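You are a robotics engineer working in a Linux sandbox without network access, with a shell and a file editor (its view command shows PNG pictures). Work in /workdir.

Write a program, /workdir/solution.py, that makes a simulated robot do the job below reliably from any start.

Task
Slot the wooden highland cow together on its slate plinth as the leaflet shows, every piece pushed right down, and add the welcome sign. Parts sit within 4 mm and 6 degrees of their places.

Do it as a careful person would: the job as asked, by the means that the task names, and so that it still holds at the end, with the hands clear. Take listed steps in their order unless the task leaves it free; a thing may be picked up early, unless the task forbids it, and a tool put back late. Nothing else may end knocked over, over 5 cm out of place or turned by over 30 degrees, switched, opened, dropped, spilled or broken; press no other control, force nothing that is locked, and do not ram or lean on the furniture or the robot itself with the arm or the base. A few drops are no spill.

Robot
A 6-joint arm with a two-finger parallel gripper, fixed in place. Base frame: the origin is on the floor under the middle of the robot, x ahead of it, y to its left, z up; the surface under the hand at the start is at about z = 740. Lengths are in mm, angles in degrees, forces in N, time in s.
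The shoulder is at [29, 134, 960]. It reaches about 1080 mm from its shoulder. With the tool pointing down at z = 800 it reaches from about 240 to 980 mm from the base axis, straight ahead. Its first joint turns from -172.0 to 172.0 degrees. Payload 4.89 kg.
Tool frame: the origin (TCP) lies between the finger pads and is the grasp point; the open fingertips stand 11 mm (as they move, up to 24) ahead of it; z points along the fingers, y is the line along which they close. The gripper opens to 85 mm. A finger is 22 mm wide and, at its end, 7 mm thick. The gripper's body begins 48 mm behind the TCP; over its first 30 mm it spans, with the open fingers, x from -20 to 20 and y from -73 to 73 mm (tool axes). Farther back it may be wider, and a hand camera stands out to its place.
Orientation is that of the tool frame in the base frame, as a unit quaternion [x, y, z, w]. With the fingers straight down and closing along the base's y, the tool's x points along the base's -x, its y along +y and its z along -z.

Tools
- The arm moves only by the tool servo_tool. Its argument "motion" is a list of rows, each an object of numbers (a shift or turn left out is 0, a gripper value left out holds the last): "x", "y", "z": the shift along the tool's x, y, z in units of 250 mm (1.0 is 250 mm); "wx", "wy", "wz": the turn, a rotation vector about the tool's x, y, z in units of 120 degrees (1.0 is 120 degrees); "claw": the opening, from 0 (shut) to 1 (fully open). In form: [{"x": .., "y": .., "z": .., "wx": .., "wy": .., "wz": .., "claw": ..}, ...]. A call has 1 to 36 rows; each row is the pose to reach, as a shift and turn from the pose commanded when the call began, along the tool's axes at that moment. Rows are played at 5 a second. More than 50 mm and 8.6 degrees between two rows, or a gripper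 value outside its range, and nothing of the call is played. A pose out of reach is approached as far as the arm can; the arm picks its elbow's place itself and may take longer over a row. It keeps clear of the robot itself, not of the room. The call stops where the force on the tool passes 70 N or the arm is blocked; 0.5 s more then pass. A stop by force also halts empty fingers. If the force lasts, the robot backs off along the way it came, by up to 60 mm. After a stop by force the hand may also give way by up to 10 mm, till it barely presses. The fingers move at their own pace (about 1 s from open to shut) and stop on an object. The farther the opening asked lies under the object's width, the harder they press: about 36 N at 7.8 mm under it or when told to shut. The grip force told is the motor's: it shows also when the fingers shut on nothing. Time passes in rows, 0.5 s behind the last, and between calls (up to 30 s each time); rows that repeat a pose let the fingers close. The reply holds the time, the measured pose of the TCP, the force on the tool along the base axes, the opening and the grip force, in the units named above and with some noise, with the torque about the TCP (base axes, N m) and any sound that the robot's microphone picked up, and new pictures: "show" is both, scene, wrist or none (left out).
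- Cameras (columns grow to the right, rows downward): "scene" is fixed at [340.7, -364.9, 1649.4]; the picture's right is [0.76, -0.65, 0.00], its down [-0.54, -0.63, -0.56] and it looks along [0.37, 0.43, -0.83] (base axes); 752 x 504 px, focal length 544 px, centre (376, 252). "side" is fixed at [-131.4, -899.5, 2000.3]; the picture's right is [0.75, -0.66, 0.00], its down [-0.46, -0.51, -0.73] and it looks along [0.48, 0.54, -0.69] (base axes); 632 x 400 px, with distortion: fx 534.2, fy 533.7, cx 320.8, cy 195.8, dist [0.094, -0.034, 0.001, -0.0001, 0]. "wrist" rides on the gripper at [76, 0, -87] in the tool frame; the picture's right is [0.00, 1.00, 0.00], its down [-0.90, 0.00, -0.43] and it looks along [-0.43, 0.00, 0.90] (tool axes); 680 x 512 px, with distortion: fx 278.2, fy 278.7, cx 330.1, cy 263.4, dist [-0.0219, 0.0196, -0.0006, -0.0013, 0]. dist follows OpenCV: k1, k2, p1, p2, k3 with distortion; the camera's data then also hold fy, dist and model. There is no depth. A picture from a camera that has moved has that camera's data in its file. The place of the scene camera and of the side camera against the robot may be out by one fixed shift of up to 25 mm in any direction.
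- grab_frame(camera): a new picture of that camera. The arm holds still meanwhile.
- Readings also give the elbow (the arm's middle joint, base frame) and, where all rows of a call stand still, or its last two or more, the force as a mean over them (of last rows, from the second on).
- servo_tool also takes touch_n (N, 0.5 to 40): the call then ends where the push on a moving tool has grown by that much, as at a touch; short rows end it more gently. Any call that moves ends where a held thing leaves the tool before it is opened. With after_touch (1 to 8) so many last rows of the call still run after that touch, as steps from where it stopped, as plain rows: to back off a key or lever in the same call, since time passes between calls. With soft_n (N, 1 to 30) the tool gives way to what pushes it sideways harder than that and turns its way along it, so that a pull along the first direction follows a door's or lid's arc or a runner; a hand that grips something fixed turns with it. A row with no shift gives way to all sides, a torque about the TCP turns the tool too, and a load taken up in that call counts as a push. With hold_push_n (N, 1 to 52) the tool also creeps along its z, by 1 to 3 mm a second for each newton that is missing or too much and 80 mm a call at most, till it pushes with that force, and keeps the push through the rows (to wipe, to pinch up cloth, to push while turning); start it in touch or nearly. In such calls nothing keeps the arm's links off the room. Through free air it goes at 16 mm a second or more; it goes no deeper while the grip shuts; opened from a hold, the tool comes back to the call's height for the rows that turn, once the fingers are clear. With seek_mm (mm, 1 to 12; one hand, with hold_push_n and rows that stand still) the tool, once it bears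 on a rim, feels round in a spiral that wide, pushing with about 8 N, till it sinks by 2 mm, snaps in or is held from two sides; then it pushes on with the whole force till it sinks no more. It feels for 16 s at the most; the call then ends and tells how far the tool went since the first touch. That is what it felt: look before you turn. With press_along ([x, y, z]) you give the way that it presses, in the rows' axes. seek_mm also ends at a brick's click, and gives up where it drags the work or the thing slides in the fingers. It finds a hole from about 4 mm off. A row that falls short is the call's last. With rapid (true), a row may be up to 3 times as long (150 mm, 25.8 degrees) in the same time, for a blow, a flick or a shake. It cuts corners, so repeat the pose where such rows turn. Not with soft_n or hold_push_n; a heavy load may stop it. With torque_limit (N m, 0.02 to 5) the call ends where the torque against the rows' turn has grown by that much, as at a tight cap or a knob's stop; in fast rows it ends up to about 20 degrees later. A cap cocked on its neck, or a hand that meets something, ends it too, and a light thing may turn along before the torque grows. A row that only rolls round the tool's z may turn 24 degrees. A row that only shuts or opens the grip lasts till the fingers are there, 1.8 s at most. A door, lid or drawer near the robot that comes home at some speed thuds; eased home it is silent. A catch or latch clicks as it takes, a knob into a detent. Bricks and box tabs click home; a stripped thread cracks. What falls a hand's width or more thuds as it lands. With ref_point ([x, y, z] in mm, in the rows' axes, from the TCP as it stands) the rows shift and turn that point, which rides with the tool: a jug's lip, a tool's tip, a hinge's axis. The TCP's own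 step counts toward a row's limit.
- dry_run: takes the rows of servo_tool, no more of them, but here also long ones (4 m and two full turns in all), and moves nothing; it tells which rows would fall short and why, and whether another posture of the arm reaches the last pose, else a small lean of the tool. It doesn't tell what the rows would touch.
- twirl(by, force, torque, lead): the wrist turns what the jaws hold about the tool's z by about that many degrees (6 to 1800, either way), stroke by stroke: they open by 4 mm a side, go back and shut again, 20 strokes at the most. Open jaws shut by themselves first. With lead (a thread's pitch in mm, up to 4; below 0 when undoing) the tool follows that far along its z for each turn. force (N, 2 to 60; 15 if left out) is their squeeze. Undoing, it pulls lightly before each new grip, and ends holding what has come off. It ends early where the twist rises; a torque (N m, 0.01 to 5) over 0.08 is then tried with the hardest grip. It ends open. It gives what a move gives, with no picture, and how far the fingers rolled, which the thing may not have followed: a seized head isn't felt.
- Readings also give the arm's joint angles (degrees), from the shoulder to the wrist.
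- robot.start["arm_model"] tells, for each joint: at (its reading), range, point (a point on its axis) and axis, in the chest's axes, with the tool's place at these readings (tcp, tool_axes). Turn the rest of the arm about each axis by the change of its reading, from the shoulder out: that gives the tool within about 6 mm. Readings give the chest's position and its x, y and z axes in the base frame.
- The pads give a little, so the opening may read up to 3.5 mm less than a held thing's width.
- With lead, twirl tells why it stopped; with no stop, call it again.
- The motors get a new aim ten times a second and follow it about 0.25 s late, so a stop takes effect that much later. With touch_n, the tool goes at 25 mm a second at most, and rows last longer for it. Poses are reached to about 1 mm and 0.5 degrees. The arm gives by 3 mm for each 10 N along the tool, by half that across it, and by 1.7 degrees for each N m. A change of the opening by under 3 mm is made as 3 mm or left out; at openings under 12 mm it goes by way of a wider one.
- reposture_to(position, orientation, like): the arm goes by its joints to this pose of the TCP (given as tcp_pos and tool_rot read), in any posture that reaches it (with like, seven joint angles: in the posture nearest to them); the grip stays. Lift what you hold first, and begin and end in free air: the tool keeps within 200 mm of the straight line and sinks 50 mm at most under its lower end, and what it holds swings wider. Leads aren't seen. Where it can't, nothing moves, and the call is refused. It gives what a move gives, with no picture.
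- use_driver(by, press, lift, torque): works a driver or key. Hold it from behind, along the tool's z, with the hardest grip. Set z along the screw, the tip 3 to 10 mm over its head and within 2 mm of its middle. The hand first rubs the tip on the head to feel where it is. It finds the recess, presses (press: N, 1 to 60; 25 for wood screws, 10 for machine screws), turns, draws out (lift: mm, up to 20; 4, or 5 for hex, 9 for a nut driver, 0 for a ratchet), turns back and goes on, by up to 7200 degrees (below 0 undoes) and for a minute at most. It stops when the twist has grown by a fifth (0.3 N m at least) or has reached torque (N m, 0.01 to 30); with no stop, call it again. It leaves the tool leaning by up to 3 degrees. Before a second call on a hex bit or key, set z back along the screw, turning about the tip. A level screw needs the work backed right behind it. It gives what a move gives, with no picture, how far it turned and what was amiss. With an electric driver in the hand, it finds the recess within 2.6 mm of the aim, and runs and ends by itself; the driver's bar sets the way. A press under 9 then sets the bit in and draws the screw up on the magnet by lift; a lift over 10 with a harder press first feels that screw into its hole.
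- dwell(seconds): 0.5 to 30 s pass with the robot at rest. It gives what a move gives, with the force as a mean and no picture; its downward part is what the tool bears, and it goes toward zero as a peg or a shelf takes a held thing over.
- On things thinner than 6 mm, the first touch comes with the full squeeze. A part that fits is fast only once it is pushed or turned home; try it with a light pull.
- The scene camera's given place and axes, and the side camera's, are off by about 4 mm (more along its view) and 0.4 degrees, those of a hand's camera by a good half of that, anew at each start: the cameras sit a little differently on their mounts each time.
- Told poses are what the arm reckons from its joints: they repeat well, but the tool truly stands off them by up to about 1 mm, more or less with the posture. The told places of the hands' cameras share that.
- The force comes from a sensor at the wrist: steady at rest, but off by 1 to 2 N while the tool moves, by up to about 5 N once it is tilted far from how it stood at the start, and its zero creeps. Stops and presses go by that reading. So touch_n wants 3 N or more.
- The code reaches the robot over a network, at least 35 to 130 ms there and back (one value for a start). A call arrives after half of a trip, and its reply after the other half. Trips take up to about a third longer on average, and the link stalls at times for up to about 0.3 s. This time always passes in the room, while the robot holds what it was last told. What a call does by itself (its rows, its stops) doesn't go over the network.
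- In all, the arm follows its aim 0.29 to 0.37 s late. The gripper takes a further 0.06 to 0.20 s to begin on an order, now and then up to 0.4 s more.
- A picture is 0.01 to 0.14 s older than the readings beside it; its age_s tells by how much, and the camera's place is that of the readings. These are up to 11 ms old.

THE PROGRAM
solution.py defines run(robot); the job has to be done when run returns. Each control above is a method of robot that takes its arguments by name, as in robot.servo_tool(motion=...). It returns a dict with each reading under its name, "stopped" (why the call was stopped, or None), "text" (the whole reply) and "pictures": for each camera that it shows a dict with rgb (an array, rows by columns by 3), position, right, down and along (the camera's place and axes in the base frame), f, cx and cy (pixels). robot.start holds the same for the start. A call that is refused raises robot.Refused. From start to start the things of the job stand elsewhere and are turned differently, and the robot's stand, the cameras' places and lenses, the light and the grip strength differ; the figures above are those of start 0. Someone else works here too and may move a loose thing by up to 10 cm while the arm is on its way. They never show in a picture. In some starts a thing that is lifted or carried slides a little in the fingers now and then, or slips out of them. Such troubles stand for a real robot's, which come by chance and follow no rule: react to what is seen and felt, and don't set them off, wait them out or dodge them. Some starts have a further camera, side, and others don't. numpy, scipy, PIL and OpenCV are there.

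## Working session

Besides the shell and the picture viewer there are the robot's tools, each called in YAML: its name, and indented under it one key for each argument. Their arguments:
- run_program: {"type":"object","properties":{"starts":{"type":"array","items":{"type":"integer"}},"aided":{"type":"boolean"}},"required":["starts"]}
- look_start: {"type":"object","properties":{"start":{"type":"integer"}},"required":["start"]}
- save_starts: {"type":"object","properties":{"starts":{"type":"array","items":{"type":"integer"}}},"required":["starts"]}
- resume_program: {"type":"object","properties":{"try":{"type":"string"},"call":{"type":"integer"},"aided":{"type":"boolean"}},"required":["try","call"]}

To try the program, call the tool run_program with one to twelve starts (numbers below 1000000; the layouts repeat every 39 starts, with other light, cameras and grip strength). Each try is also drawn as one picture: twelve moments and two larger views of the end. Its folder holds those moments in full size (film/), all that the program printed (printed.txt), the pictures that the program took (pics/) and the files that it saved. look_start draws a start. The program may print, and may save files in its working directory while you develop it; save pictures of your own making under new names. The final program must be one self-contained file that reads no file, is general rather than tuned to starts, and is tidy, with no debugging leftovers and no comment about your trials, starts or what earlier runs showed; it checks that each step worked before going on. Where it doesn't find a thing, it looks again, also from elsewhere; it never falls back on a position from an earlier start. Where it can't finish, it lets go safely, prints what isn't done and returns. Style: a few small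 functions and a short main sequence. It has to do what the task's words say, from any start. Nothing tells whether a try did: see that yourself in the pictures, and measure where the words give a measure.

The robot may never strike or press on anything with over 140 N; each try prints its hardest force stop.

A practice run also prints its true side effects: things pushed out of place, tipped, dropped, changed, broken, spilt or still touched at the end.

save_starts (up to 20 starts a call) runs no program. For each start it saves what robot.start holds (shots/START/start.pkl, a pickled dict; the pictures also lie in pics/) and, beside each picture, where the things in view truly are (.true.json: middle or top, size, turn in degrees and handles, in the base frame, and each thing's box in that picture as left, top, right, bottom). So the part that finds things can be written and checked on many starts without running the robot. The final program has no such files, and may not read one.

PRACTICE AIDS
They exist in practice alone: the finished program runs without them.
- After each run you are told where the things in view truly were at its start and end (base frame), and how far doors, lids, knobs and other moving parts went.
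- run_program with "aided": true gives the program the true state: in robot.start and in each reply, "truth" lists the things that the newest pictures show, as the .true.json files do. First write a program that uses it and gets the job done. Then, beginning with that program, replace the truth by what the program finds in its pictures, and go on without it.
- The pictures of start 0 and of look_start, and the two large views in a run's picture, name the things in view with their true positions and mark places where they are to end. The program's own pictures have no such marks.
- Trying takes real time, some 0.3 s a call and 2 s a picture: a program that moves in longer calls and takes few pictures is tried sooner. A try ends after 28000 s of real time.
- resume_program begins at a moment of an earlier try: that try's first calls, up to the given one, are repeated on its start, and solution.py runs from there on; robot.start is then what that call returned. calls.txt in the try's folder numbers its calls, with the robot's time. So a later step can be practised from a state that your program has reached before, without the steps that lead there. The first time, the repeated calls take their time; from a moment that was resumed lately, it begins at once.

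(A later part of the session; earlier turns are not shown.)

```bash
cd /workdir; cat > tab.py <<'E'
import json,glob,pickle
for s in range(39):
    th={}
    for f in glob.glob(f'shots/{s}/pics/*.true.json'):
        for t in json.load(open(f))['things']:
            th[(t['name'],tuple(t['centre']))]=t
    d=pickle.load(open(f'shots/{s}/start.pkl','rb'))
    print('==',s,d['tcp_pos'],d['tool_rot'],d['chest position'],list(d['pictures']),d['pictures']['scene']['position'],d['pictures']['scene']['rgb'].shape,d['pictures']['wrist']['rgb'].shape,d['pictures']['wrist']['f'])
    if s<6:
      for k,t in sorted(th.items(),key=lambda kv:-kv[0][1][1]):
        print('   ',t['name'],t['centre'],t['size'],t['yaw'],t['tilt'],{a:b for a,b in t.items() if a not in('name','centre','size','yaw','tilt','box','foot_top_z')})
    else:
        print('   ',' | '.join(f"{t['name'].replace('cow ','').replace('pair of ','')} {t['centre'][0]:.0f},{t['centre'][1]:.0f},{t['yaw']:.0f}" for k,t in sorted(th.items(),key=lambda kv:-kv[0][1][1])))
E
python3 tab.py
```

```text
== 0 [582.1, 258.2, 1028.0] [0.001, 1.0, 0.0, 0.0] [0.0, 0.1, 960.0] ['scene', 'wrist', 'side'] [ 340.7 -364.9 1649.4] (504, 752, 3) (512, 680, 3) 278.2
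    large rib [746.0, 380.0, 794.0] [94.0, 6.0, 97.0] -33.0 0 {}
    cow backbone [874.0, 357.0, 783.0] [251.0, 6.0, 75.0] -95.0 0 {}
    pair of legs [727.0, 352.0, 790.0] [70.0, 6.0, 89.0] -33.0 0 {}
    cow face [709.0, 323.0, 780.0] [94.0, 6.0, 68.0] -33.0 0 {}
    slotted holder [700.0, 309.0, 749.0] [202.0, 100.0, 18.0] -123.0 0 {}
    small rib [691.0, 295.0, 783.0] [72.0, 6.0, 74.0] -33.0 0 {}
    cow muzzle [672.0, 266.0, 767.0] [42.0, 6.0, 43.0] -33.0 0 {}
    medium rib [654.0, 238.0, 789.0] [84.0, 6.0, 86.0] -33.0 0 {}
    cow tail [756.0, -181.0, 778.0] [48.0, 6.0, 64.0] -9.0 0 {}
    medium rib [750.0, -214.0, 789.0] [84.0, 6.0, 86.0] -9.0 0 {}
    pair of horns [745.0, -248.0, 783.0] [134.0, 6.0, 74.0] -9.0 0 {}
    pair of legs [739.0, -281.0, 790.0] [70.0, 6.0, 89.0] -9.0 0 {}
    welcome sign [865.0, -286.0, 765.0] [100.0, 6.0, 38.0] -104.0 0 {}
    small rib [734.0, -315.0, 783.0] [72.0, 6.0, 74.0] -9.0 0 {}
    cow fringe [728.0, -349.0, 769.0] [54.0, 6.0, 47.0] -9.0 0 {}
    large rib [723.0, -382.0, 794.0] [94.0, 6.0, 97.0] -9.0 0 {}
== 1 [539.0, 174.3, 1071.0] [0.0, 1.0, 0.0, 0.0] [-0.1, -0.1, 960.2] ['scene', 'wrist', 'side'] [ -33.4  739.1 1518.7] (504, 752, 3) (512, 680, 3) 278.2
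    large rib [799.0, 393.0, 794.0] [94.0, 6.0, 97.0] -28.0 0 {}
    pair of legs [782.0, 363.0, 790.0] [70.0, 6.0, 89.0] -28.0 0 {}
    cow face [766.0, 333.0, 780.0] [94.0, 6.0, 68.0] -28.0 0 {}
    slotted holder [758.0, 319.0, 749.0] [202.0, 100.0, 18.0] -118.0 0 {}
    small rib [750.0, 304.0, 783.0] [72.0, 6.0, 74.0] -28.0 0 {}
    cow backbone [912.0, 302.0, 783.0] [251.0, 6.0, 75.0] -101.0 0 {}
    cow muzzle [734.0, 274.0, 767.0] [42.0, 6.0, 43.0] -28.0 0 {}
    medium rib [718.0, 244.0, 789.0] [84.0, 6.0, 86.0] -28.0 0 {}
    cow tail [791.0, -203.0, 778.0] [48.0, 6.0, 64.0] -24.0 0 {}
    medium rib [778.0, -234.0, 789.0] [84.0, 6.0, 86.0] -24.0 0 {}
    pair of horns [764.0, -265.0, 783.0] [134.0, 6.0, 74.0] -24.0 0 {}
    welcome sign [990.0, -285.0, 765.0] [100.0, 6.0, 38.0] -72.0 0 {}
    pair of legs [750.0, -296.0, 790.0] [70.0, 6.0, 89.0] -24.0 0 {}
    small rib [736.0, -327.0, 783.0] [72.0, 6.0, 74.0] -24.0 0 {}
    cow fringe [722.0, -358.0, 769.0] [54.0, 6.0, 47.0] -24.0 0 {}
    large rib [708.0, -389.0, 794.0] [94.0, 6.0, 97.0] -24.0 0 {}
== 2 [526.8, 192.2, 985.1] [0.0, 1.0, 0.0, 0.0] [-0.0, 0.1, 960.1] ['scene', 'wrist', 'side'] [ 776.7  511.3 1629.3] (504, 752, 3) (512, 680, 3) 278.2
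    large rib [860.0, 287.0, 794.0] [94.0, 6.0, 97.0] -6.0 0 {}
    cow backbone [980.0, 260.0, 783.0] [251.0, 6.0, 75.0] -89.0 0 {}
    pair of legs [856.0, 253.0, 790.0] [70.0, 6.0, 89.0] -6.0 0 {}
    cow face [853.0, 219.0, 780.0] [94.0, 6.0, 68.0] -6.0 0 {}
    slotted holder [851.0, 202.0, 749.0] [202.0, 100.0, 18.0] -96.0 0 {}
    small rib [850.0, 185.0, 783.0] [72.0, 6.0, 74.0] -6.0 0 {}
    cow muzzle [846.0, 151.0, 767.0] [42.0, 6.0, 43.0] -6.0 0 {}
    medium rib [843.0, 117.0, 789.0] [84.0, 6.0, 86.0] -6.0 0 {}
    cow tail [783.0, -290.0, 778.0] [48.0, 6.0, 64.0] 15.0 0 {}
    medium rib [792.0, -323.0, 789.0] [84.0, 6.0, 86.0] 15.0 0 {}
    welcome sign [968.0, -345.0, 765.0] [100.0, 6.0, 38.0] -83.0 0 {}
    pair of horns [801.0, -356.0, 783.0] [134.0, 6.0, 74.0] 15.0 0 {}
    pair of legs [810.0, -389.0, 790.0] [70.0, 6.0, 89.0] 15.0 0 {}
    small rib [819.0, -422.0, 783.0] [72.0, 6.0, 74.0] 15.0 0 {}
    cow fringe [828.0, -454.0, 769.0] [54.0, 6.0, 47.0] 15.0 0 {}
    large rib [837.0, -487.0, 794.0] [94.0, 6.0, 97.0] 15.0 0 {}
== 3 [438.1, -416.6, 1047.9] [0.0, 1.0, 0.0, 0.0] [-0.1, 0.0, 960.0] ['scene', 'wrist', 'side'] [ 412.5 1072.  1674.8] (504, 752, 3) (512, 680, 3) 278.2
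    cow backbone [820.0, 375.0, 783.0] [251.0, 6.0, 75.0] -81.0 0 {}
    large rib [710.0, 374.0, 794.0] [94.0, 6.0, 97.0] -8.0 0 {}
    pair of legs [705.0, 341.0, 790.0] [70.0, 6.0, 89.0] -8.0 0 {}
    cow face [700.0, 307.0, 780.0] [94.0, 6.0, 68.0] -8.0 0 {}
    small rib [696.0, 273.0, 783.0] [72.0, 6.0, 74.0] -8.0 0 {}
    cow muzzle [691.0, 240.0, 767.0] [42.0, 6.0, 43.0] -8.0 0 {}
    medium rib [686.0, 206.0, 789.0] [84.0, 6.0, 86.0] -8.0 0 {}
    cow tail [695.0, -227.0, 778.0] [48.0, 6.0, 64.0] 9.0 0 {}
    medium rib [701.0, -261.0, 789.0] [84.0, 6.0, 86.0] 9.0 0 {}
    welcome sign [862.0, -270.0, 765.0] [100.0, 6.0, 38.0] -113.0 0 {}
    pair of horns [706.0, -294.0, 783.0] [134.0, 6.0, 74.0] 9.0 0 {}
    pair of legs [711.0, -328.0, 790.0] [70.0, 6.0, 89.0] 9.0 0 {}
    slotted holder [711.0, -328.0, 749.0] [236.0, 100.0, 18.0] -81.0 0 {}
    small rib [716.0, -362.0, 783.0] [72.0, 6.0, 74.0] 9.0 0 {}
    cow fringe [721.0, -395.0, 769.0] [54.0, 6.0, 47.0] 9.0 0 {}
    large rib [726.0, -429.0, 794.0] [94.0, 6.0, 97.0] 9.0 0 {}
== 4 [548.2, 119.8, 1037.3] [-0.001, 1.0, 0.0, 0.001] [-0.1, 0.0, 960.0] ['scene', 'wrist', 'side'] [ 534.6 1028.  1682.8] (504, 752, 3) (512, 680, 3) 278.2
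    large rib [827.0, 433.0, 794.0] [94.0, 6.0, 97.0] -36.0 0 {}
    pair of legs [807.0, 406.0, 790.0] [70.0, 6.0, 89.0] -36.0 0 {}
    cow face [787.0, 378.0, 780.0] [94.0, 6.0, 68.0] -36.0 0 {}
    small rib [767.0, 351.0, 783.0] [72.0, 6.0, 74.0] -36.0 0 {}
    cow muzzle [747.0, 323.0, 767.0] [42.0, 6.0, 43.0] -36.0 0 {}
    medium rib [727.0, 296.0, 789.0] [84.0, 6.0, 86.0] -36.0 0 {}
    cow backbone [959.0, 272.0, 783.0] [251.0, 6.0, 75.0] -86.0 0 {}
    slate plinth [840.0, 50.0, 750.0] [260.0, 140.0, 20.0] -90.0 0 {}
    cow tail [729.0, -148.0, 778.0] [48.0, 6.0, 64.0] -6.0 0 {}
    medium rib [725.0, -182.0, 789.0] [84.0, 6.0, 86.0] -6.0 0 {}
    pair of horns [721.0, -216.0, 783.0] [134.0, 6.0, 74.0] -6.0 0 {}
    pair of legs [718.0, -250.0, 790.0] [70.0, 6.0, 89.0] -6.0 0 {}
    welcome sign [901.0, -267.0, 765.0] [100.0, 6.0, 38.0] -99.0 0 {}
    small rib [714.0, -283.0, 783.0] [72.0, 6.0, 74.0] -6.0 0 {}
    cow fringe [710.0, -317.0, 769.0] [54.0, 6.0, 47.0] -6.0 0 {}
    large rib [706.0, -351.0, 794.0] [94.0, 6.0, 97.0] -6.0 0 {}
== 5 [400.9, -294.8, 1089.6] [0.0, 1.0, 0.001, 0.0] [-0.1, 0.1, 960.1] ['scene', 'wrist', 'side'] [ 453.2  599.  1472.7] (504, 752, 3) (512, 680, 3) 278.2
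    large rib [739.0, 299.0, 794.0] [94.0, 6.0, 97.0] -14.0 0 {}
    pair of legs [731.0, 266.0, 790.0] [70.0, 6.0, 89.0] -14.0 0 {}
    cow backbone [859.0, 244.0, 783.0] [251.0, 6.0, 75.0] -104.0 0 {}
    cow face [723.0, 233.0, 780.0] [94.0, 6.0, 68.0] -14.0 0 {}
    small rib [714.0, 200.0, 783.0] [72.0, 6.0, 74.0] -14.0 0 {}
    cow muzzle [706.0, 167.0, 767.0] [42.0, 6.0, 43.0] -14.0 0 {}
    medium rib [697.0, 134.0, 789.0] [84.0, 6.0, 86.0] -14.0 0 {}
    cow tail [655.0, -278.0, 778.0] [48.0, 6.0, 64.0] 20.0 0 {}
    medium rib [667.0, -310.0, 789.0] [84.0, 6.0, 86.0] 20.0 0 {}
    welcome sign [958.0, -320.0, 765.0] [100.0, 6.0, 38.0] -114.0 0 {}
    pair of horns [678.0, -342.0, 783.0] [134.0, 6.0, 74.0] 20.0 0 {}
    pair of legs [689.0, -374.0, 790.0] [70.0, 6.0, 89.0] 20.0 0 {}
    small rib [701.0, -406.0, 783.0] [72.0, 6.0, 74.0] 20.0 0 {}
    cow fringe [712.0, -438.0, 769.0] [54.0, 6.0, 47.0] 20.0 0 {}
    large rib [724.0, -470.0, 794.0] [94.0, 6.0, 97.0] 20.0 0 {}
== 6 [494.2, -226.0, 1027.2] [0.0, 1.0, -0.001, 0.0] [-0.1, 0.2, 959.9] ['scene', 'wrist', 'side'] [ 383.1  646.5 1920.5] (504, 752, 3) (512, 680, 3) 278.2
    large rib 756,311,-19 | legs 744,279,-19 | face 733,247,-19 | small rib 722,215,-19 | backbone 1023,208,-100 | muzzle 710,182,-19 | medium rib 699,150,-19 | tail 679,-307,28 | medium rib 695,-337,28 | horns 710,-367,28 | legs 726,-397,28 | slotted holder 726,-397,-62 | welcome sign 890,-414,-86 | small rib 742,-427,28 | fringe 758,-457,28 | large rib 774,-487,28
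== 7 [458.7, -195.2, 1007.5] [0.0, 1.0, -0.001, 0.0] [0.1, 0.1, 959.9] ['scene', 'wrist', 'side'] [ 193.9  489.2 1360. ] (504, 752, 3) (512, 680, 3) 278.2
    large rib 781,267,-25 | legs 767,236,-25 | backbone 913,215,-85 | face 753,205,-25 | small rib 739,174,-25 | muzzle 725,143,-25 | medium rib 711,112,-25 | tail 755,-301,-9 | medium rib 750,-335,-9 | welcome sign 851,-346,-89 | horns 744,-368,-9 | legs 739,-402,-9 | slotted holder 739,-402,-99 | small rib 734,-435,-9 | fringe 728,-469,-9 | large rib 723,-503,-9
== 8 [503.6, -266.3, 1084.4] [0.0, 1.0, 0.0, 0.0] [-0.1, -0.1, 960.0] ['scene', 'wrist', 'side'] [ 421.2  460.9 1686.3] (504, 752, 3) (512, 680, 3) 278.2
    large rib 781,364,9 | legs 786,330,9 | backbone 981,317,-91 | face 792,297,9 | small rib 797,263,9 | muzzle 802,230,9 | medium rib 808,196,9 | tail 766,-211,-20 | medium rib 754,-243,-20 | horns 743,-275,-20 | welcome sign 869,-296,-77 | legs 731,-306,-20 | slotted holder 731,-306,-110 | small rib 719,-338,-20 | fringe 707,-370,-20 | large rib 695,-402,-20
== 9 [518.0, 302.4, 1003.2] [0.0, 1.0, 0.0, 0.0] [0.0, -0.2, 960.1] ['scene', 'wrist', 'side'] [ 395.6  528.1 1625.7] (504, 752, 3) (512, 680, 3) 278.2
    large rib 770,448,-8 | legs 765,414,-8 | backbone 949,383,-61 | face 760,381,-8 | slotted holder 758,364,-98 | small rib 755,347,-8 | muzzle 750,313,-8 | medium rib 745,280,-8 | tail 816,-187,-11 | welcome sign 959,-216,-129 | medium rib 810,-220,-11 | horns 804,-253,-11 | legs 798,-287,-11 | small rib 791,-320,-11 | fringe 785,-354,-11 | large rib 779,-387,-11
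== 10 [545.7, 127.2, 985.7] [0.001, 1.0, 0.0, 0.0] [0.0, 0.1, 960.1] ['scene', 'wrist', 'side'] [ 334.7 -732.9 1717.5] (504, 752, 3) (512, 680, 3) 278.2
    large rib 880,401,11 | legs 886,368,11 | face 893,334,11 | backbone 1008,325,-84 | small rib 899,301,11 | muzzle 906,268,11 | medium rib 912,234,11 | tail 822,-148,26 | medium rib 837,-178,26 | welcome sign 1029,-195,-96 | horns 852,-209,26 | legs 866,-240,26 | small rib 881,-270,26 | fringe 896,-301,26 | large rib 911,-331,26
== 11 [472.3, 253.1, 1070.4] [0.0, 1.0, 0.0, 0.0] [0.1, 0.0, 959.8] ['scene', 'wrist', 'side'] [ 669.1 -550.8 1589.8] (504, 752, 3) (512, 680, 3) 278.2
    large rib 750,473,-23 | legs 737,441,-23 | face 723,410,-23 | slotted holder 717,395,-113 | small rib 710,379,-23 | muzzle 697,348,-23 | backbone 881,323,-92 | medium rib 683,316,-23 | tail 719,-185,10 | welcome sign 940,-203,-56 | medium rib 724,-218,10 | horns 730,-252,10 | legs 736,-285,10 | small rib 741,-319,10 | fringe 747,-352,10 | large rib 753,-386,10
== 12 [342.8, -536.0, 1048.4] [-0.001, 1.0, 0.001, -0.001] [0.0, -0.0, 960.0] ['scene', 'wrist', 'side'] [ 123.9  371.5 1622.8] (504, 752, 3) (512, 680, 3) 278.2
    large rib 692,297,-19 | legs 681,265,-19 | backbone 860,258,-76 | face 671,233,-19 | small rib 660,201,-19 | muzzle 649,169,-19 | medium rib 638,136,-19 | tail 741,-341,-7 | medium rib 737,-375,-7 | welcome sign 873,-397,-82 | horns 733,-409,-7 | legs 729,-443,-7 | small rib 725,-476,-7 | fringe 721,-510,-7 | large rib 716,-544,-7
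== 13 [510.1, -346.6, 1022.6] [0.0, 1.0, 0.0, 0.0] [-0.2, 0.2, 960.1] ['scene', 'wrist', 'side'] [   8.   739.8 1729.3] (504, 752, 3) (512, 680, 3) 278.2
    large rib 745,390,-18 | backbone 857,388,-97 | legs 735,358,-18 | face 725,326,-18 | small rib 714,293,-18 | muzzle 704,261,-18 | medium rib 694,228,-18 | tail 721,-179,-16 | medium rib 712,-212,-16 | horns 703,-245,-16 | welcome sign 877,-264,-63 | legs 694,-277,-16 | slotted holder 694,-277,-106 | small rib 684,-310,-16 | fringe 675,-343,-16 | large rib 666,-375,-16
== 14 [428.4, -398.4, 1002.4] [0.0, 1.0, 0.0, 0.002] [-0.0, -0.1, 960.1] ['scene', 'wrist', 'side'] [ 365.5  752.1 1504.2] (504, 752, 3) (512, 680, 3) 278.2
    large rib 774,403,-20 | backbone 898,391,-96 | legs 762,371,-20 | face 751,339,-20 | small rib 739,307,-20 | muzzle 728,275,-20 | medium rib 717,243,-20 | tail 686,-149,25 | medium rib 700,-180,25 | horns 714,-211,25 | legs 729,-241,25 | slotted holder 729,-241,-65 | welcome sign 918,-250,-107 | small rib 743,-272,25 | fringe 757,-303,25 | large rib 771,-334,25
== 15 [416.4, -184.8, 994.6] [-0.003, 1.0, -0.002, -0.001] [-0.1, 0.0, 960.1] ['scene', 'wrist', 'side'] [ 624.2  561.8 1561.7] (504, 752, 3) (512, 680, 3) 278.2
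    large rib 751,265,-21 | legs 739,234,-21 | backbone 893,228,-88 | face 727,202,-21 | small rib 715,170,-21 | muzzle 703,138,-21 | medium rib 691,106,-21 | tail 646,-295,-1 | medium rib 645,-329,-1 | welcome sign 859,-332,-123 | horns 645,-363,-1 | legs 644,-397,-1 | slotted holder 644,-397,-91 | small rib 643,-431,-1 | fringe 643,-465,-1 | large rib 642,-499,-1
== 16 [459.8, -101.9, 1079.7] [0.0, 1.0, 0.0, 0.0] [0.1, -0.1, 959.8] ['scene', 'wrist', 'side'] [  88.8  580.5 1752.1] (504, 752, 3) (512, 680, 3) 278.2
    large rib 724,300,3 | legs 725,266,3 | face 727,232,3 | small rib 728,198,3 | muzzle 730,164,3 | backbone 974,156,-99 | medium rib 732,130,3 | tail 745,-226,1 | medium rib 746,-260,1 | welcome sign 907,-280,-81 | horns 747,-294,1 | legs 748,-328,1 | small rib 749,-362,1 | fringe 749,-396,1 | large rib 750,-430,1
== 17 [432.3, -372.7, 1072.3] [0.0, 1.0, 0.0, 0.0] [-0.0, -0.1, 959.9] ['scene', 'wrist', 'side'] [ -73.9  704.3 1853.5] (504, 752, 3) (512, 680, 3) 278.2
    backbone 972,474,-89 | large rib 857,452,-25 | legs 843,421,-25 | face 829,390,-25 | small rib 815,359,-25 | muzzle 801,328,-25 | medium rib 787,297,-25 | tail 872,-90,-26 | medium rib 857,-121,-26 | horns 842,-152,-26 | welcome sign 971,-177,-89 | legs 827,-182,-26 | small rib 812,-213,-26 | fringe 798,-243,-26 | large rib 783,-274,-26
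== 18 [541.6, -266.6, 1069.2] [0.0, 1.0, 0.0, 0.0] [0.0, -0.1, 960.2] ['scene', 'wrist', 'side'] [ 352.9  542.7 1579.9] (504, 752, 3) (512, 680, 3) 278.2
    large rib 731,448,-13 | legs 723,415,-13 | backbone 838,388,-78 | face 715,382,-13 | small rib 707,349,-13 | muzzle 700,315,-13 | medium rib 692,282,-13 | tail 780,-173,-9 | welcome sign 909,-205,-70 | medium rib 774,-207,-9 | horns 769,-241,-9 | legs 763,-274,-9 | slotted holder 763,-274,-99 | small rib 758,-308,-9 | fringe 752,-341,-9 | large rib 747,-375,-9
== 19 [334.8, 307.6, 1071.9] [0.0, 1.0, 0.0, 0.0] [0.0, -0.0, 960.0] ['scene', 'wrist', 'side'] [  83.  -471.3 1395.2] (504, 752, 3) (512, 680, 3) 278.2
    large rib 674,469,24 | legs 688,438,24 | face 702,407,24 | small rib 716,376,24 | muzzle 730,345,24 | backbone 849,336,-91 | medium rib 744,314,24 | tail 774,-142,-21 | medium rib 761,-174,-21 | horns 749,-206,-21 | welcome sign 955,-211,-105 | legs 737,-237,-21 | small rib 724,-269,-21 | fringe 712,-301,-21 | large rib 699,-332,-21
== 20 [437.2, -292.1, 1032.6] [0.0, 1.0, -0.001, 0.0] [0.1, -0.1, 960.1] ['scene', 'wrist', 'side'] [ 351.4  595.7 1520.9] (504, 752, 3) (512, 680, 3) 278.2
    large rib 813,467,1 | legs 813,433,1 | face 813,399,1 | small rib 814,365,1 | muzzle 814,331,1 | medium rib 814,297,1 | backbone 954,242,-88 | tail 730,-160,4 | medium rib 733,-194,4 | horns 735,-228,4 | welcome sign 886,-247,-98 | legs 737,-262,4 | slotted holder 737,-262,-86 | small rib 740,-296,4 | fringe 742,-330,4 | large rib 745,-364,4
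== 21 [501.5, 382.7, 1086.5] [0.0, 1.0, 0.0, 0.0] [0.1, 0.0, 960.0] ['scene', 'wrist', 'side'] [ 474.4  687.9 1484.8] (504, 752, 3) (512, 680, 3) 278.2
    large rib 790,350,7 | legs 794,316,7 | backbone 1050,315,-59 | face 798,282,7 | small rib 803,249,7 | muzzle 807,215,7 | medium rib 811,181,7 | tail 860,-218,-7 | medium rib 855,-252,-7 | welcome sign 1015,-270,-90 | horns 851,-286,-7 | legs 847,-319,-7 | small rib 842,-353,-7 | fringe 838,-387,-7 | large rib 834,-420,-7
== 22 [346.5, -304.3, 1008.8] [0.0, 1.0, 0.0, 0.0] [-0.1, -0.1, 960.0] ['scene', 'wrist', 'side'] [ 399.9  630.5 2008.8] (504, 752, 3) (512, 680, 3) 278.2
    large rib 814,274,-19 | backbone 940,270,-87 | legs 803,242,-19 | face 791,210,-19 | small rib 780,178,-19 | muzzle 769,146,-19 | medium rib 758,113,-19 | tail 699,-334,28 | welcome sign 987,-347,-73 | medium rib 715,-364,28 | horns 732,-394,28 | legs 748,-424,28 | small rib 764,-454,28 | fringe 780,-484,28 | large rib 796,-514,28
== 23 [376.0, 213.9, 1048.1] [-0.001, 1.0, 0.0, 0.0] [-0.3, -0.2, 960.0] ['scene', 'wrist', 'side'] [ 134.4 -715.1 1755.1] (504, 752, 3) (512, 680, 3) 278.2
    backbone 890,353,-72 | large rib 746,351,-2 | legs 744,317,-2 | face 743,283,-2 | small rib 742,249,-2 | muzzle 741,215,-2 | medium rib 740,181,-2 | tail 697,-107,-7 | medium rib 693,-141,-7 | horns 689,-175,-7 | legs 685,-209,-7 | small rib 681,-242,-7 | fringe 677,-276,-7 | large rib 673,-310,-7 | welcome sign 842,-313,-91
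== 24 [327.0, -304.8, 1017.1] [0.0, 1.0, 0.0, 0.0] [0.1, -0.1, 960.1] ['scene', 'wrist', 'side'] [ 295.1  398.3 1658.3] (504, 752, 3) (512, 680, 3) 278.2
    large rib 684,315,26 | backbone 925,304,-101 | legs 699,284,26 | face 714,254,26 | small rib 729,223,26 | muzzle 744,193,26 | medium rib 759,162,26 | tail 805,-217,2 | medium rib 807,-251,2 | horns 808,-285,2 | welcome sign 959,-316,-109 | legs 810,-319,2 | small rib 811,-353,2 | fringe 813,-387,2 | large rib 814,-421,2
== 25 [405.5, 283.6, 1023.2] [0.0, 1.0, 0.0, -0.001] [0.1, -0.0, 960.0] ['scene', 'wrist', 'side'] [ 353.7  678.6 1543.2] (504, 752, 3) (512, 680, 3) 278.2
    large rib 827,436,-7 | backbone 963,421,-107 | legs 823,402,-7 | face 819,368,-7 | small rib 815,334,-7 | muzzle 811,301,-7 | medium rib 807,267,-7 | tail 862,-193,-17 | welcome sign 1014,-222,-110 | medium rib 852,-225,-17 | horns 843,-258,-17 | legs 833,-290,-17 | small rib 823,-323,-17 | fringe 813,-355,-17 | large rib 803,-388,-17
== 26 [591.0, -165.4, 1069.0] [0.0, 1.0, 0.0, 0.0] [-0.0, 0.1, 960.1] ['scene', 'wrist', 'side'] [ 434.7  491.1 1610.5] (504, 752, 3) (512, 680, 3) 278.2
    large rib 707,307,0 | legs 707,273,0 | backbone 897,259,-94 | face 707,239,0 | small rib 707,205,0 | muzzle 707,171,0 | medium rib 707,137,0 | slate plinth 790,-50,-90 | tail 719,-265,-8 | welcome sign 853,-275,-109 | medium rib 714,-299,-8 | horns 710,-333,-8 | legs 705,-366,-8 | small rib 700,-400,-8 | fringe 695,-434,-8 | large rib 690,-467,-8
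== 27 [574.7, 31.6, 1027.5] [0.0, 1.0, 0.0, -0.001] [0.1, -0.1, 959.8] ['scene', 'wrist', 'side'] [  17.7 -917.  1551.3] (504, 752, 3) (512, 680, 3) 278.2
    large rib 636,340,26 | legs 651,310,26 | backbone 879,302,-103 | face 666,279,26 | small rib 681,248,26 | muzzle 695,218,26 | medium rib 710,187,26 | slate plinth 790,-50,-90 | tail 637,-254,9 | medium rib 643,-288,9 | horns 648,-322,9 | legs 653,-355,9 | welcome sign 818,-368,-83 | small rib 659,-389,9 | fringe 664,-422,9 | large rib 670,-456,9
== 28 [505.4, 262.6, 1054.6] [0.0, 1.0, 0.0, 0.0] [-0.1, 0.0, 960.1] ['scene', 'wrist', 'side'] [ -30.7 -514.1 1698.9] (504, 752, 3) (512, 680, 3) 278.2
    large rib 723,466,2 | legs 724,432,2 | backbone 892,417,-107 | face 726,398,2 | slotted holder 726,381,-88 | small rib 727,364,2 | muzzle 728,330,2 | medium rib 729,296,2 | tail 720,-120,9 | medium rib 725,-154,9 | welcome sign 882,-179,-87 | horns 730,-187,9 | legs 735,-221,9 | small rib 741,-255,9 | fringe 746,-288,9 | large rib 751,-322,9
== 29 [423.7, 232.5, 1088.4] [0.0, 1.0, 0.0, 0.001] [0.0, -0.2, 960.1] ['scene', 'wrist', 'side'] [ 389.9  369.6 1625.4] (504, 752, 3) (512, 680, 3) 278.2
    large rib 723,252,14 | legs 731,219,14 | face 739,186,14 | backbone 951,181,-82 | small rib 747,153,14 | muzzle 755,120,14 | medium rib 763,87,14 | tail 803,-280,-4 | welcome sign 987,-296,-84 | medium rib 801,-314,-4 | horns 798,-348,-4 | legs 796,-382,-4 | small rib 793,-415,-4 | fringe 791,-449,-4 | large rib 788,-483,-4
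== 30 [433.2, 266.2, 1048.4] [0.0, 1.0, 0.0, 0.001] [0.1, -0.0, 960.0] ['scene', 'wrist', 'side'] [ 348.5 -576.2 1506.8] (504, 752, 3) (512, 680, 3) 278.2
    large rib 724,313,10 | backbone 888,303,-77 | legs 730,279,10 | face 737,246,10 | slotted holder 740,229,-80 | small rib 743,212,10 | muzzle 749,179,10 | medium rib 755,145,10 | tail 789,-258,1 | welcome sign 937,-269,-90 | medium rib 790,-292,1 | horns 790,-326,1 | legs 791,-360,1 | small rib 792,-394,1 | fringe 793,-428,1 | large rib 794,-462,1
== 31 [509.7, -319.6, 1041.6] [0.0, 1.0, 0.0, 0.0] [0.0, 0.1, 960.0] ['scene', 'wrist', 'side'] [ 464.  -531.7 1633.1] (504, 752, 3) (512, 680, 3) 278.2
    large rib 804,404,19 | legs 815,371,19 | backbone 974,340,-91 | face 826,339,19 | small rib 837,307,19 | muzzle 848,275,19 | medium rib 859,243,19 | tail 844,-246,2 | medium rib 845,-280,2 | welcome sign 972,-305,-94 | horns 847,-314,2 | legs 848,-348,2 | slotted holder 848,-348,-88 | small rib 849,-382,2 | fringe 851,-416,2 | large rib 852,-450,2
== 32 [530.5, 178.4, 993.8] [-0.003, 1.0, -0.002, -0.001] [0.0, 0.1, 959.9] ['scene', 'wrist', 'side'] [ 383.5 -917.2 1744.7] (504, 752, 3) (512, 680, 3) 278.2
    large rib 838,344,-26 | legs 823,313,-26 | backbone 988,312,-98 | face 808,283,-26 | slotted holder 801,267,-116 | small rib 793,252,-26 | muzzle 778,222,-26 | medium rib 763,191,-26 | tail 763,-274,-1 | medium rib 762,-308,-1 | horns 762,-342,-1 | welcome sign 996,-357,-93 | legs 761,-376,-1 | small rib 760,-410,-1 | fringe 759,-444,-1 | large rib 758,-478,-1
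== 33 [628.0, -69.9, 1049.1] [-0.001, 1.0, 0.0, 0.0] [-0.0, 0.1, 960.0] ['scene', 'wrist', 'side'] [ 244.8  606.1 1960.1] (504, 752, 3) (512, 680, 3) 278.2
    large rib 807,479,-16 | legs 797,447,-16 | face 788,414,-16 | small rib 779,381,-16 | backbone 911,375,-88 | muzzle 770,348,-16 | medium rib 761,315,-16 | tail 737,-169,-13 | welcome sign 934,-196,-93 | medium rib 730,-202,-13 | horns 722,-235,-13 | legs 714,-268,-13 | slotted holder 714,-268,-103 | small rib 706,-301,-13 | fringe 699,-335,-13 | large rib 691,-368,-13
== 34 [528.1, 187.9, 1026.8] [0.0, 1.0, 0.0, 0.0] [-0.1, 0.1, 959.9] ['scene', 'wrist', 'side'] [ 274.1 -623.5 1884.3] (504, 752, 3) (512, 680, 3) 278.2
    backbone 950,236,-85 | large rib 733,226,6 | legs 737,192,6 | face 740,158,6 | slotted holder 742,141,-84 | small rib 744,124,6 | muzzle 747,91,6 | medium rib 751,57,6 | welcome sign 1018,-262,-78 | tail 778,-263,29 | medium rib 794,-292,29 | horns 810,-322,29 | legs 827,-352,29 | small rib 843,-382,29 | fringe 859,-412,29 | large rib 876,-441,29
== 35 [502.9, 253.3, 993.7] [0.0, 1.0, 0.0, 0.0] [-0.2, 0.0, 960.1] ['scene', 'wrist', 'side'] [ 408.8 -687.7 1434.5] (504, 752, 3) (512, 680, 3) 278.2
    large rib 828,341,12 | legs 835,308,12 | backbone 964,289,-84 | face 843,275,12 | slotted holder 846,258,-78 | small rib 850,241,12 | muzzle 857,208,12 | medium rib 865,175,12 | tail 728,-280,28 | welcome sign 982,-292,-92 | medium rib 744,-310,28 | horns 760,-340,28 | legs 776,-370,28 | small rib 792,-400,28 | fringe 808,-430,28 | large rib 824,-460,28
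== 36 [570.4, -3.8, 982.5] [0.0, 1.0, 0.0, 0.0] [-0.2, 0.0, 960.1] ['scene', 'wrist', 'side'] [ 586.6  833.5 1487.3] (504, 752, 3) (512, 680, 3) 278.2
    large rib 713,468,0 | legs 713,434,0 | face 713,400,0 | backbone 834,391,-88 | small rib 713,366,0 | muzzle 713,332,0 | medium rib 713,298,0 | slate plinth 790,50,-90 | tail 742,-135,4 | medium rib 744,-169,4 | horns 747,-203,4 | welcome sign 853,-223,-90 | legs 749,-237,4 | small rib 751,-271,4 | fringe 753,-305,4 | large rib 755,-339,4
== 37 [516.3, 217.4, 989.3] [0.001, 1.0, 0.0, 0.0] [-0.3, -0.0, 960.1] ['scene', 'wrist', 'side'] [ 513.5 -670.1 1514.9] (504, 752, 3) (512, 680, 3) 278.2
    backbone 959,359,-67 | large rib 724,353,22 | legs 736,322,22 | face 749,290,22 | slotted holder 755,274,-68 | small rib 761,259,22 | muzzle 774,227,22 | medium rib 787,195,22 | tail 708,-231,10 | medium rib 714,-264,10 | horns 719,-298,10 | welcome sign 905,-300,-79 | legs 725,-331,10 | small rib 731,-365,10 | fringe 737,-398,10 | large rib 743,-432,10
== 38 [347.4, -397.7, 1086.5] [0.0, 1.0, 0.0, 0.0] [0.1, -0.1, 959.9] ['scene', 'wrist', 'side'] [ 379.8  648.5 1541.4] (504, 752, 3) (512, 680, 3) 278.2
    large rib 926,299,-35 | legs 907,271,-35 | face 887,243,-35 | backbone 1018,238,-84 | small rib 868,215,-35 | muzzle 848,187,-35 | medium rib 829,159,-35 | tail 912,-222,-12 | medium rib 905,-255,-12 | horns 898,-288,-12 | legs 891,-322,-12 | welcome sign 1036,-354,-109 | small rib 885,-355,-12 | fringe 878,-388,-12 | large rib 871,-422,-12
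```

```bash
cd /workdir; cat > mont.py <<'E'
import cv2,numpy as np,sys
def mont(files,cols,scale,out):
    ims=[cv2.resize(cv2.imread(f),None,fx=scale,fy=scale,interpolation=cv2.INTER_AREA if scale<1 else cv2.INTER_CUBIC) for f in files]
    h=max(i.shape[0] for i in ims);w=max(i.shape[1] for i in ims)
    rows=(len(ims)+cols-1)//cols
    M=np.zeros((rows*h,cols*w,3),np.uint8)
    for k,i in enumerate(ims):
        M[k//cols*h:k//cols*h+i.shape[0],k%cols*w:k%cols*w+i.shape[1]]=i
    cv2.imwrite(out,M)
if __name__=='__main__':
    mont(sys.argv[4:],int(sys.argv[2]),float(sys.argv[3]),sys.argv[1])
E
mkdir -p v; python3 mont.py v/a.png 3 0.8 shots/{2,7,15,19,21,29,35,36,37}/pics/000_scene.png
python3 -c "
import cv2
i=cv2.imread('shots/0/pics/000_scene.png')
cv2.imwrite('v/b.png',cv2.resize(i[20:300,400:690],None,fx=4,fy=4,interpolation=cv2.INTER_CUBIC))"
```

```text
(no output)
```

View /workdir/v/a.png

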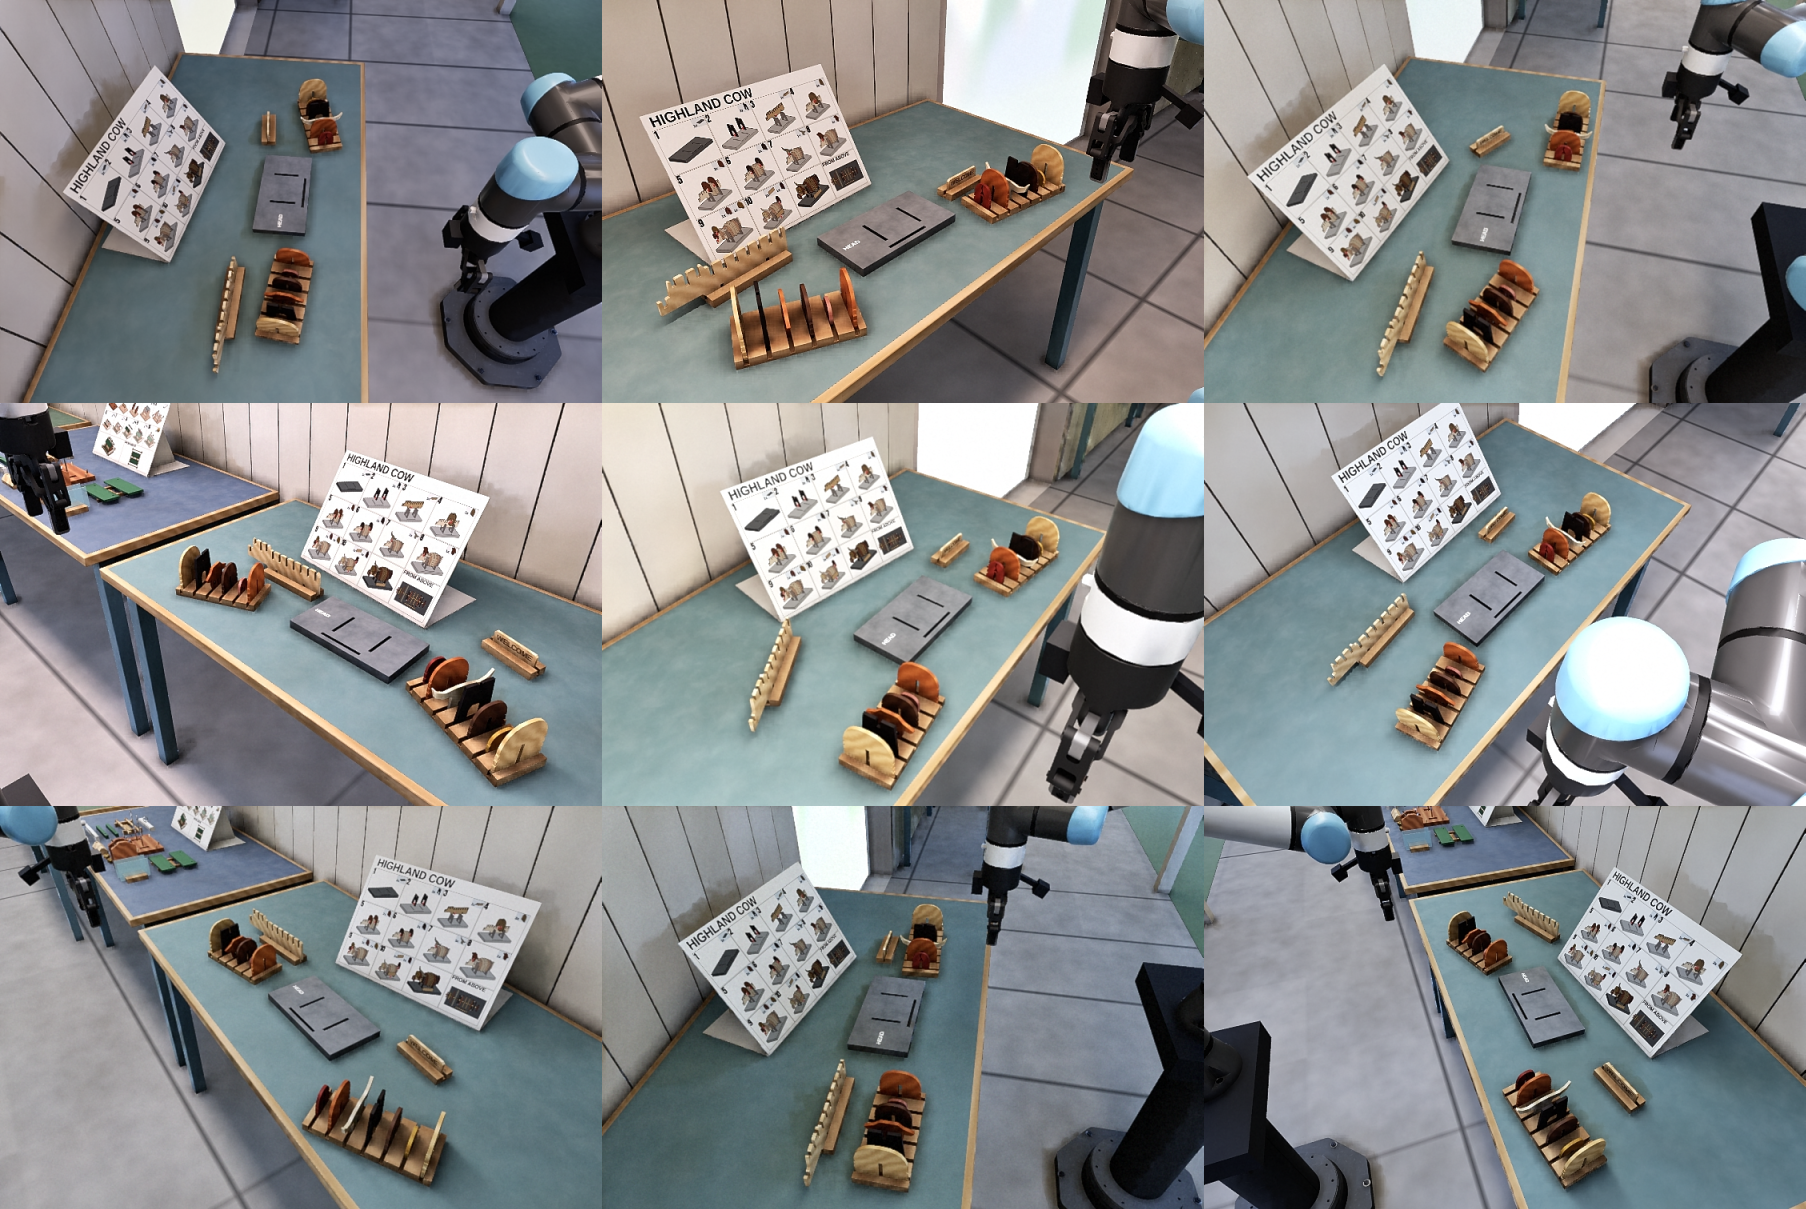

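View /workdir/v/b.png

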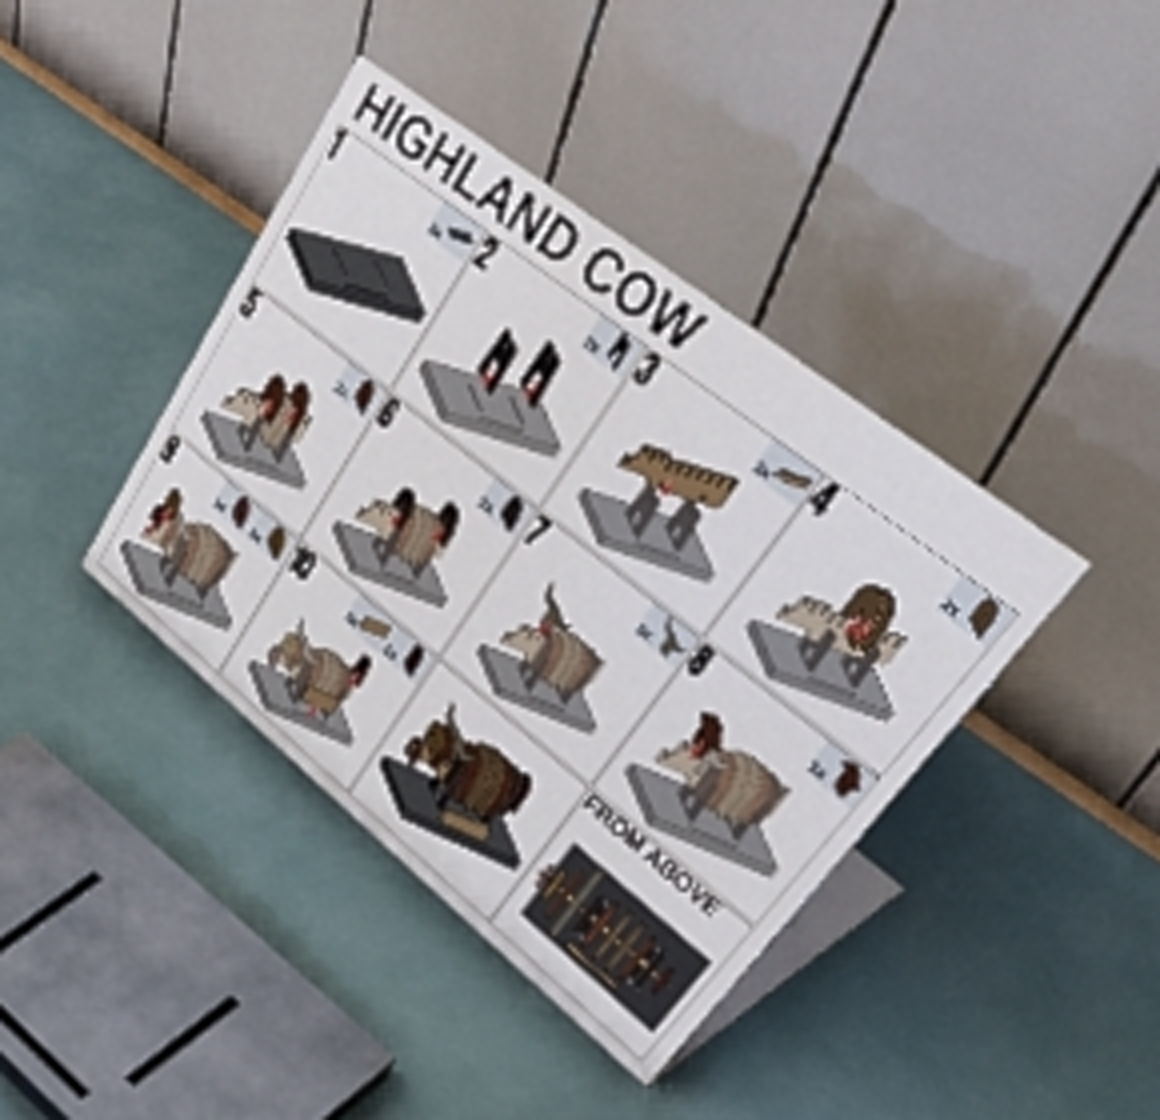

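```bash
cd /workdir; cat > geo.py <<'E'
import numpy as np, cv2, json
def ray(c,u,v):
    K=np.array([[c['f'],0,c['cx']],[0,c.get('fy',c['f']),c['cy']],[0,0,1]])
    p=cv2.undistortPoints(np.array([[[u,v]]],float),K,np.array(c.get('dist',[0,0,0,0,0]),float))[0,0]
    return p[0]*np.array(c['right'])+p[1]*np.array(c['down'])+np.array(c['along'])
def onz(c,u,v,z):
    r=ray(c,u,v);p=np.array(c['position']);return p+r*(z-p[2])/r[2]
def tri(obs):
    A=np.zeros((3,3));b=np.zeros(3)
    for c,u,v in obs:
        r=ray(c,u,v);r/=np.linalg.norm(r);M=np.eye(3)-np.outer(r,r);A+=M;b+=M@np.array(c['position'])
    return np.linalg.solve(A,b)
def load(f):
    c=json.load(open(f.replace('.png','.json')));c['rgb']=cv2.imread(f)[...,::-1].copy();return c
E
python3 -c "
from geo import *
a=load('shots/0/pics/000_scene.png');b=load('shots/0/pics/000_side.png')
print(onz(a,421,161,740),onz(a,562,291,740),onz(a,625,242,740))
print(tri([(a,490,34),(b,377,67)]),tri([(a,672,161),(b,479,132)]))
for p in [(402,205),(355,240),(445,323),(498,286)]: print(onz(a,*p,760))
"
```

```text
[985.18738126 231.13282025 740.        ] [ 957.24498579 -195.99323762  740.        ] [1147.77005866 -206.27784393  740.        ]
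[1016.11347688  126.38971163 1110.60590727] [1172.74267319 -193.9517583   954.81334554]
[853.94946916 151.64017062 760.        ]
[721.45691167 145.79326932 760.        ]
[ 728.47894201 -104.14936695  760.        ]
[ 859.99133959 -113.78624928  760.        ]
```

```bash
cd /workdir; cat > base.py <<'E'
import numpy as np, pickle, os
from scipy.spatial.transform import Rotation as Rot, Slerp
CAM=np.array([76,0,-87.])
def down(yaw=0,pitch=0):
    return Rot.from_euler('z',yaw,degrees=True)*Rot.from_euler('y',-pitch,degrees=True)*Rot.from_quat([0,1,0,0])
class Arm:
    def __init__(s,robot):
        s.r=robot;s.last=robot.start;s.sync()
    def sync(s):
        s.p=np.array(s.last['tcp_pos']);s.R=Rot.from_quat(s.last['tool_rot'])
    def go(s,p=None,R=None,claw=None,step=45,hold=0,**kw):
        p=s.p if p is None else np.array(p,float);R=s.R if R is None else R
        d=s.R.inv().apply(p-s.p);w=(s.R.inv()*R).as_rotvec(degrees=True)
        n=int(max(1,np.ceil(np.linalg.norm(d)/step),np.ceil(np.linalg.norm(w)/8)))
        rows=[]
        for k in list(range(1,n+1))+[n]*hold:
            row=dict(zip(['x','y','z','wx','wy','wz'],map(float,np.r_[d*k/n/250,w*k/n/120])))
            if claw is not None: row['claw']=claw/85
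            rows.append(row)
        s.last=s.r.servo_tool(motion=rows,**kw)
        s.p,s.R=p,R
        if s.last['stopped'] or np.linalg.norm(np.array(s.last['tcp_pos'])-p)>5: print('STOP',s.last['text']);s.sync()
        return s.last
    def camto(s,c,R,**kw):
        return s.go(np.array(c)-R.apply(CAM),R,**kw)
E
cat base.py > solution.py; cat >> solution.py <<'E'
def run(robot):
    print(os.getcwd(), os.listdir('.'), os.path.exists('/workdir/base.py'))
    a=Arm(robot)
    R=down(0,35)
    r=a.camto([760,20,1050],R,show='wrist',hold=2);print(r['text'])
    for y in (130,20,-90):
        for z,x in ((1050,900),(950,850)):
            r=a.camto([x,y,z],R,show='wrist',hold=2);print(r['tcp_pos'],r['contact_force'])
    print(r['truth'])
E
```

```text
(no output)
```

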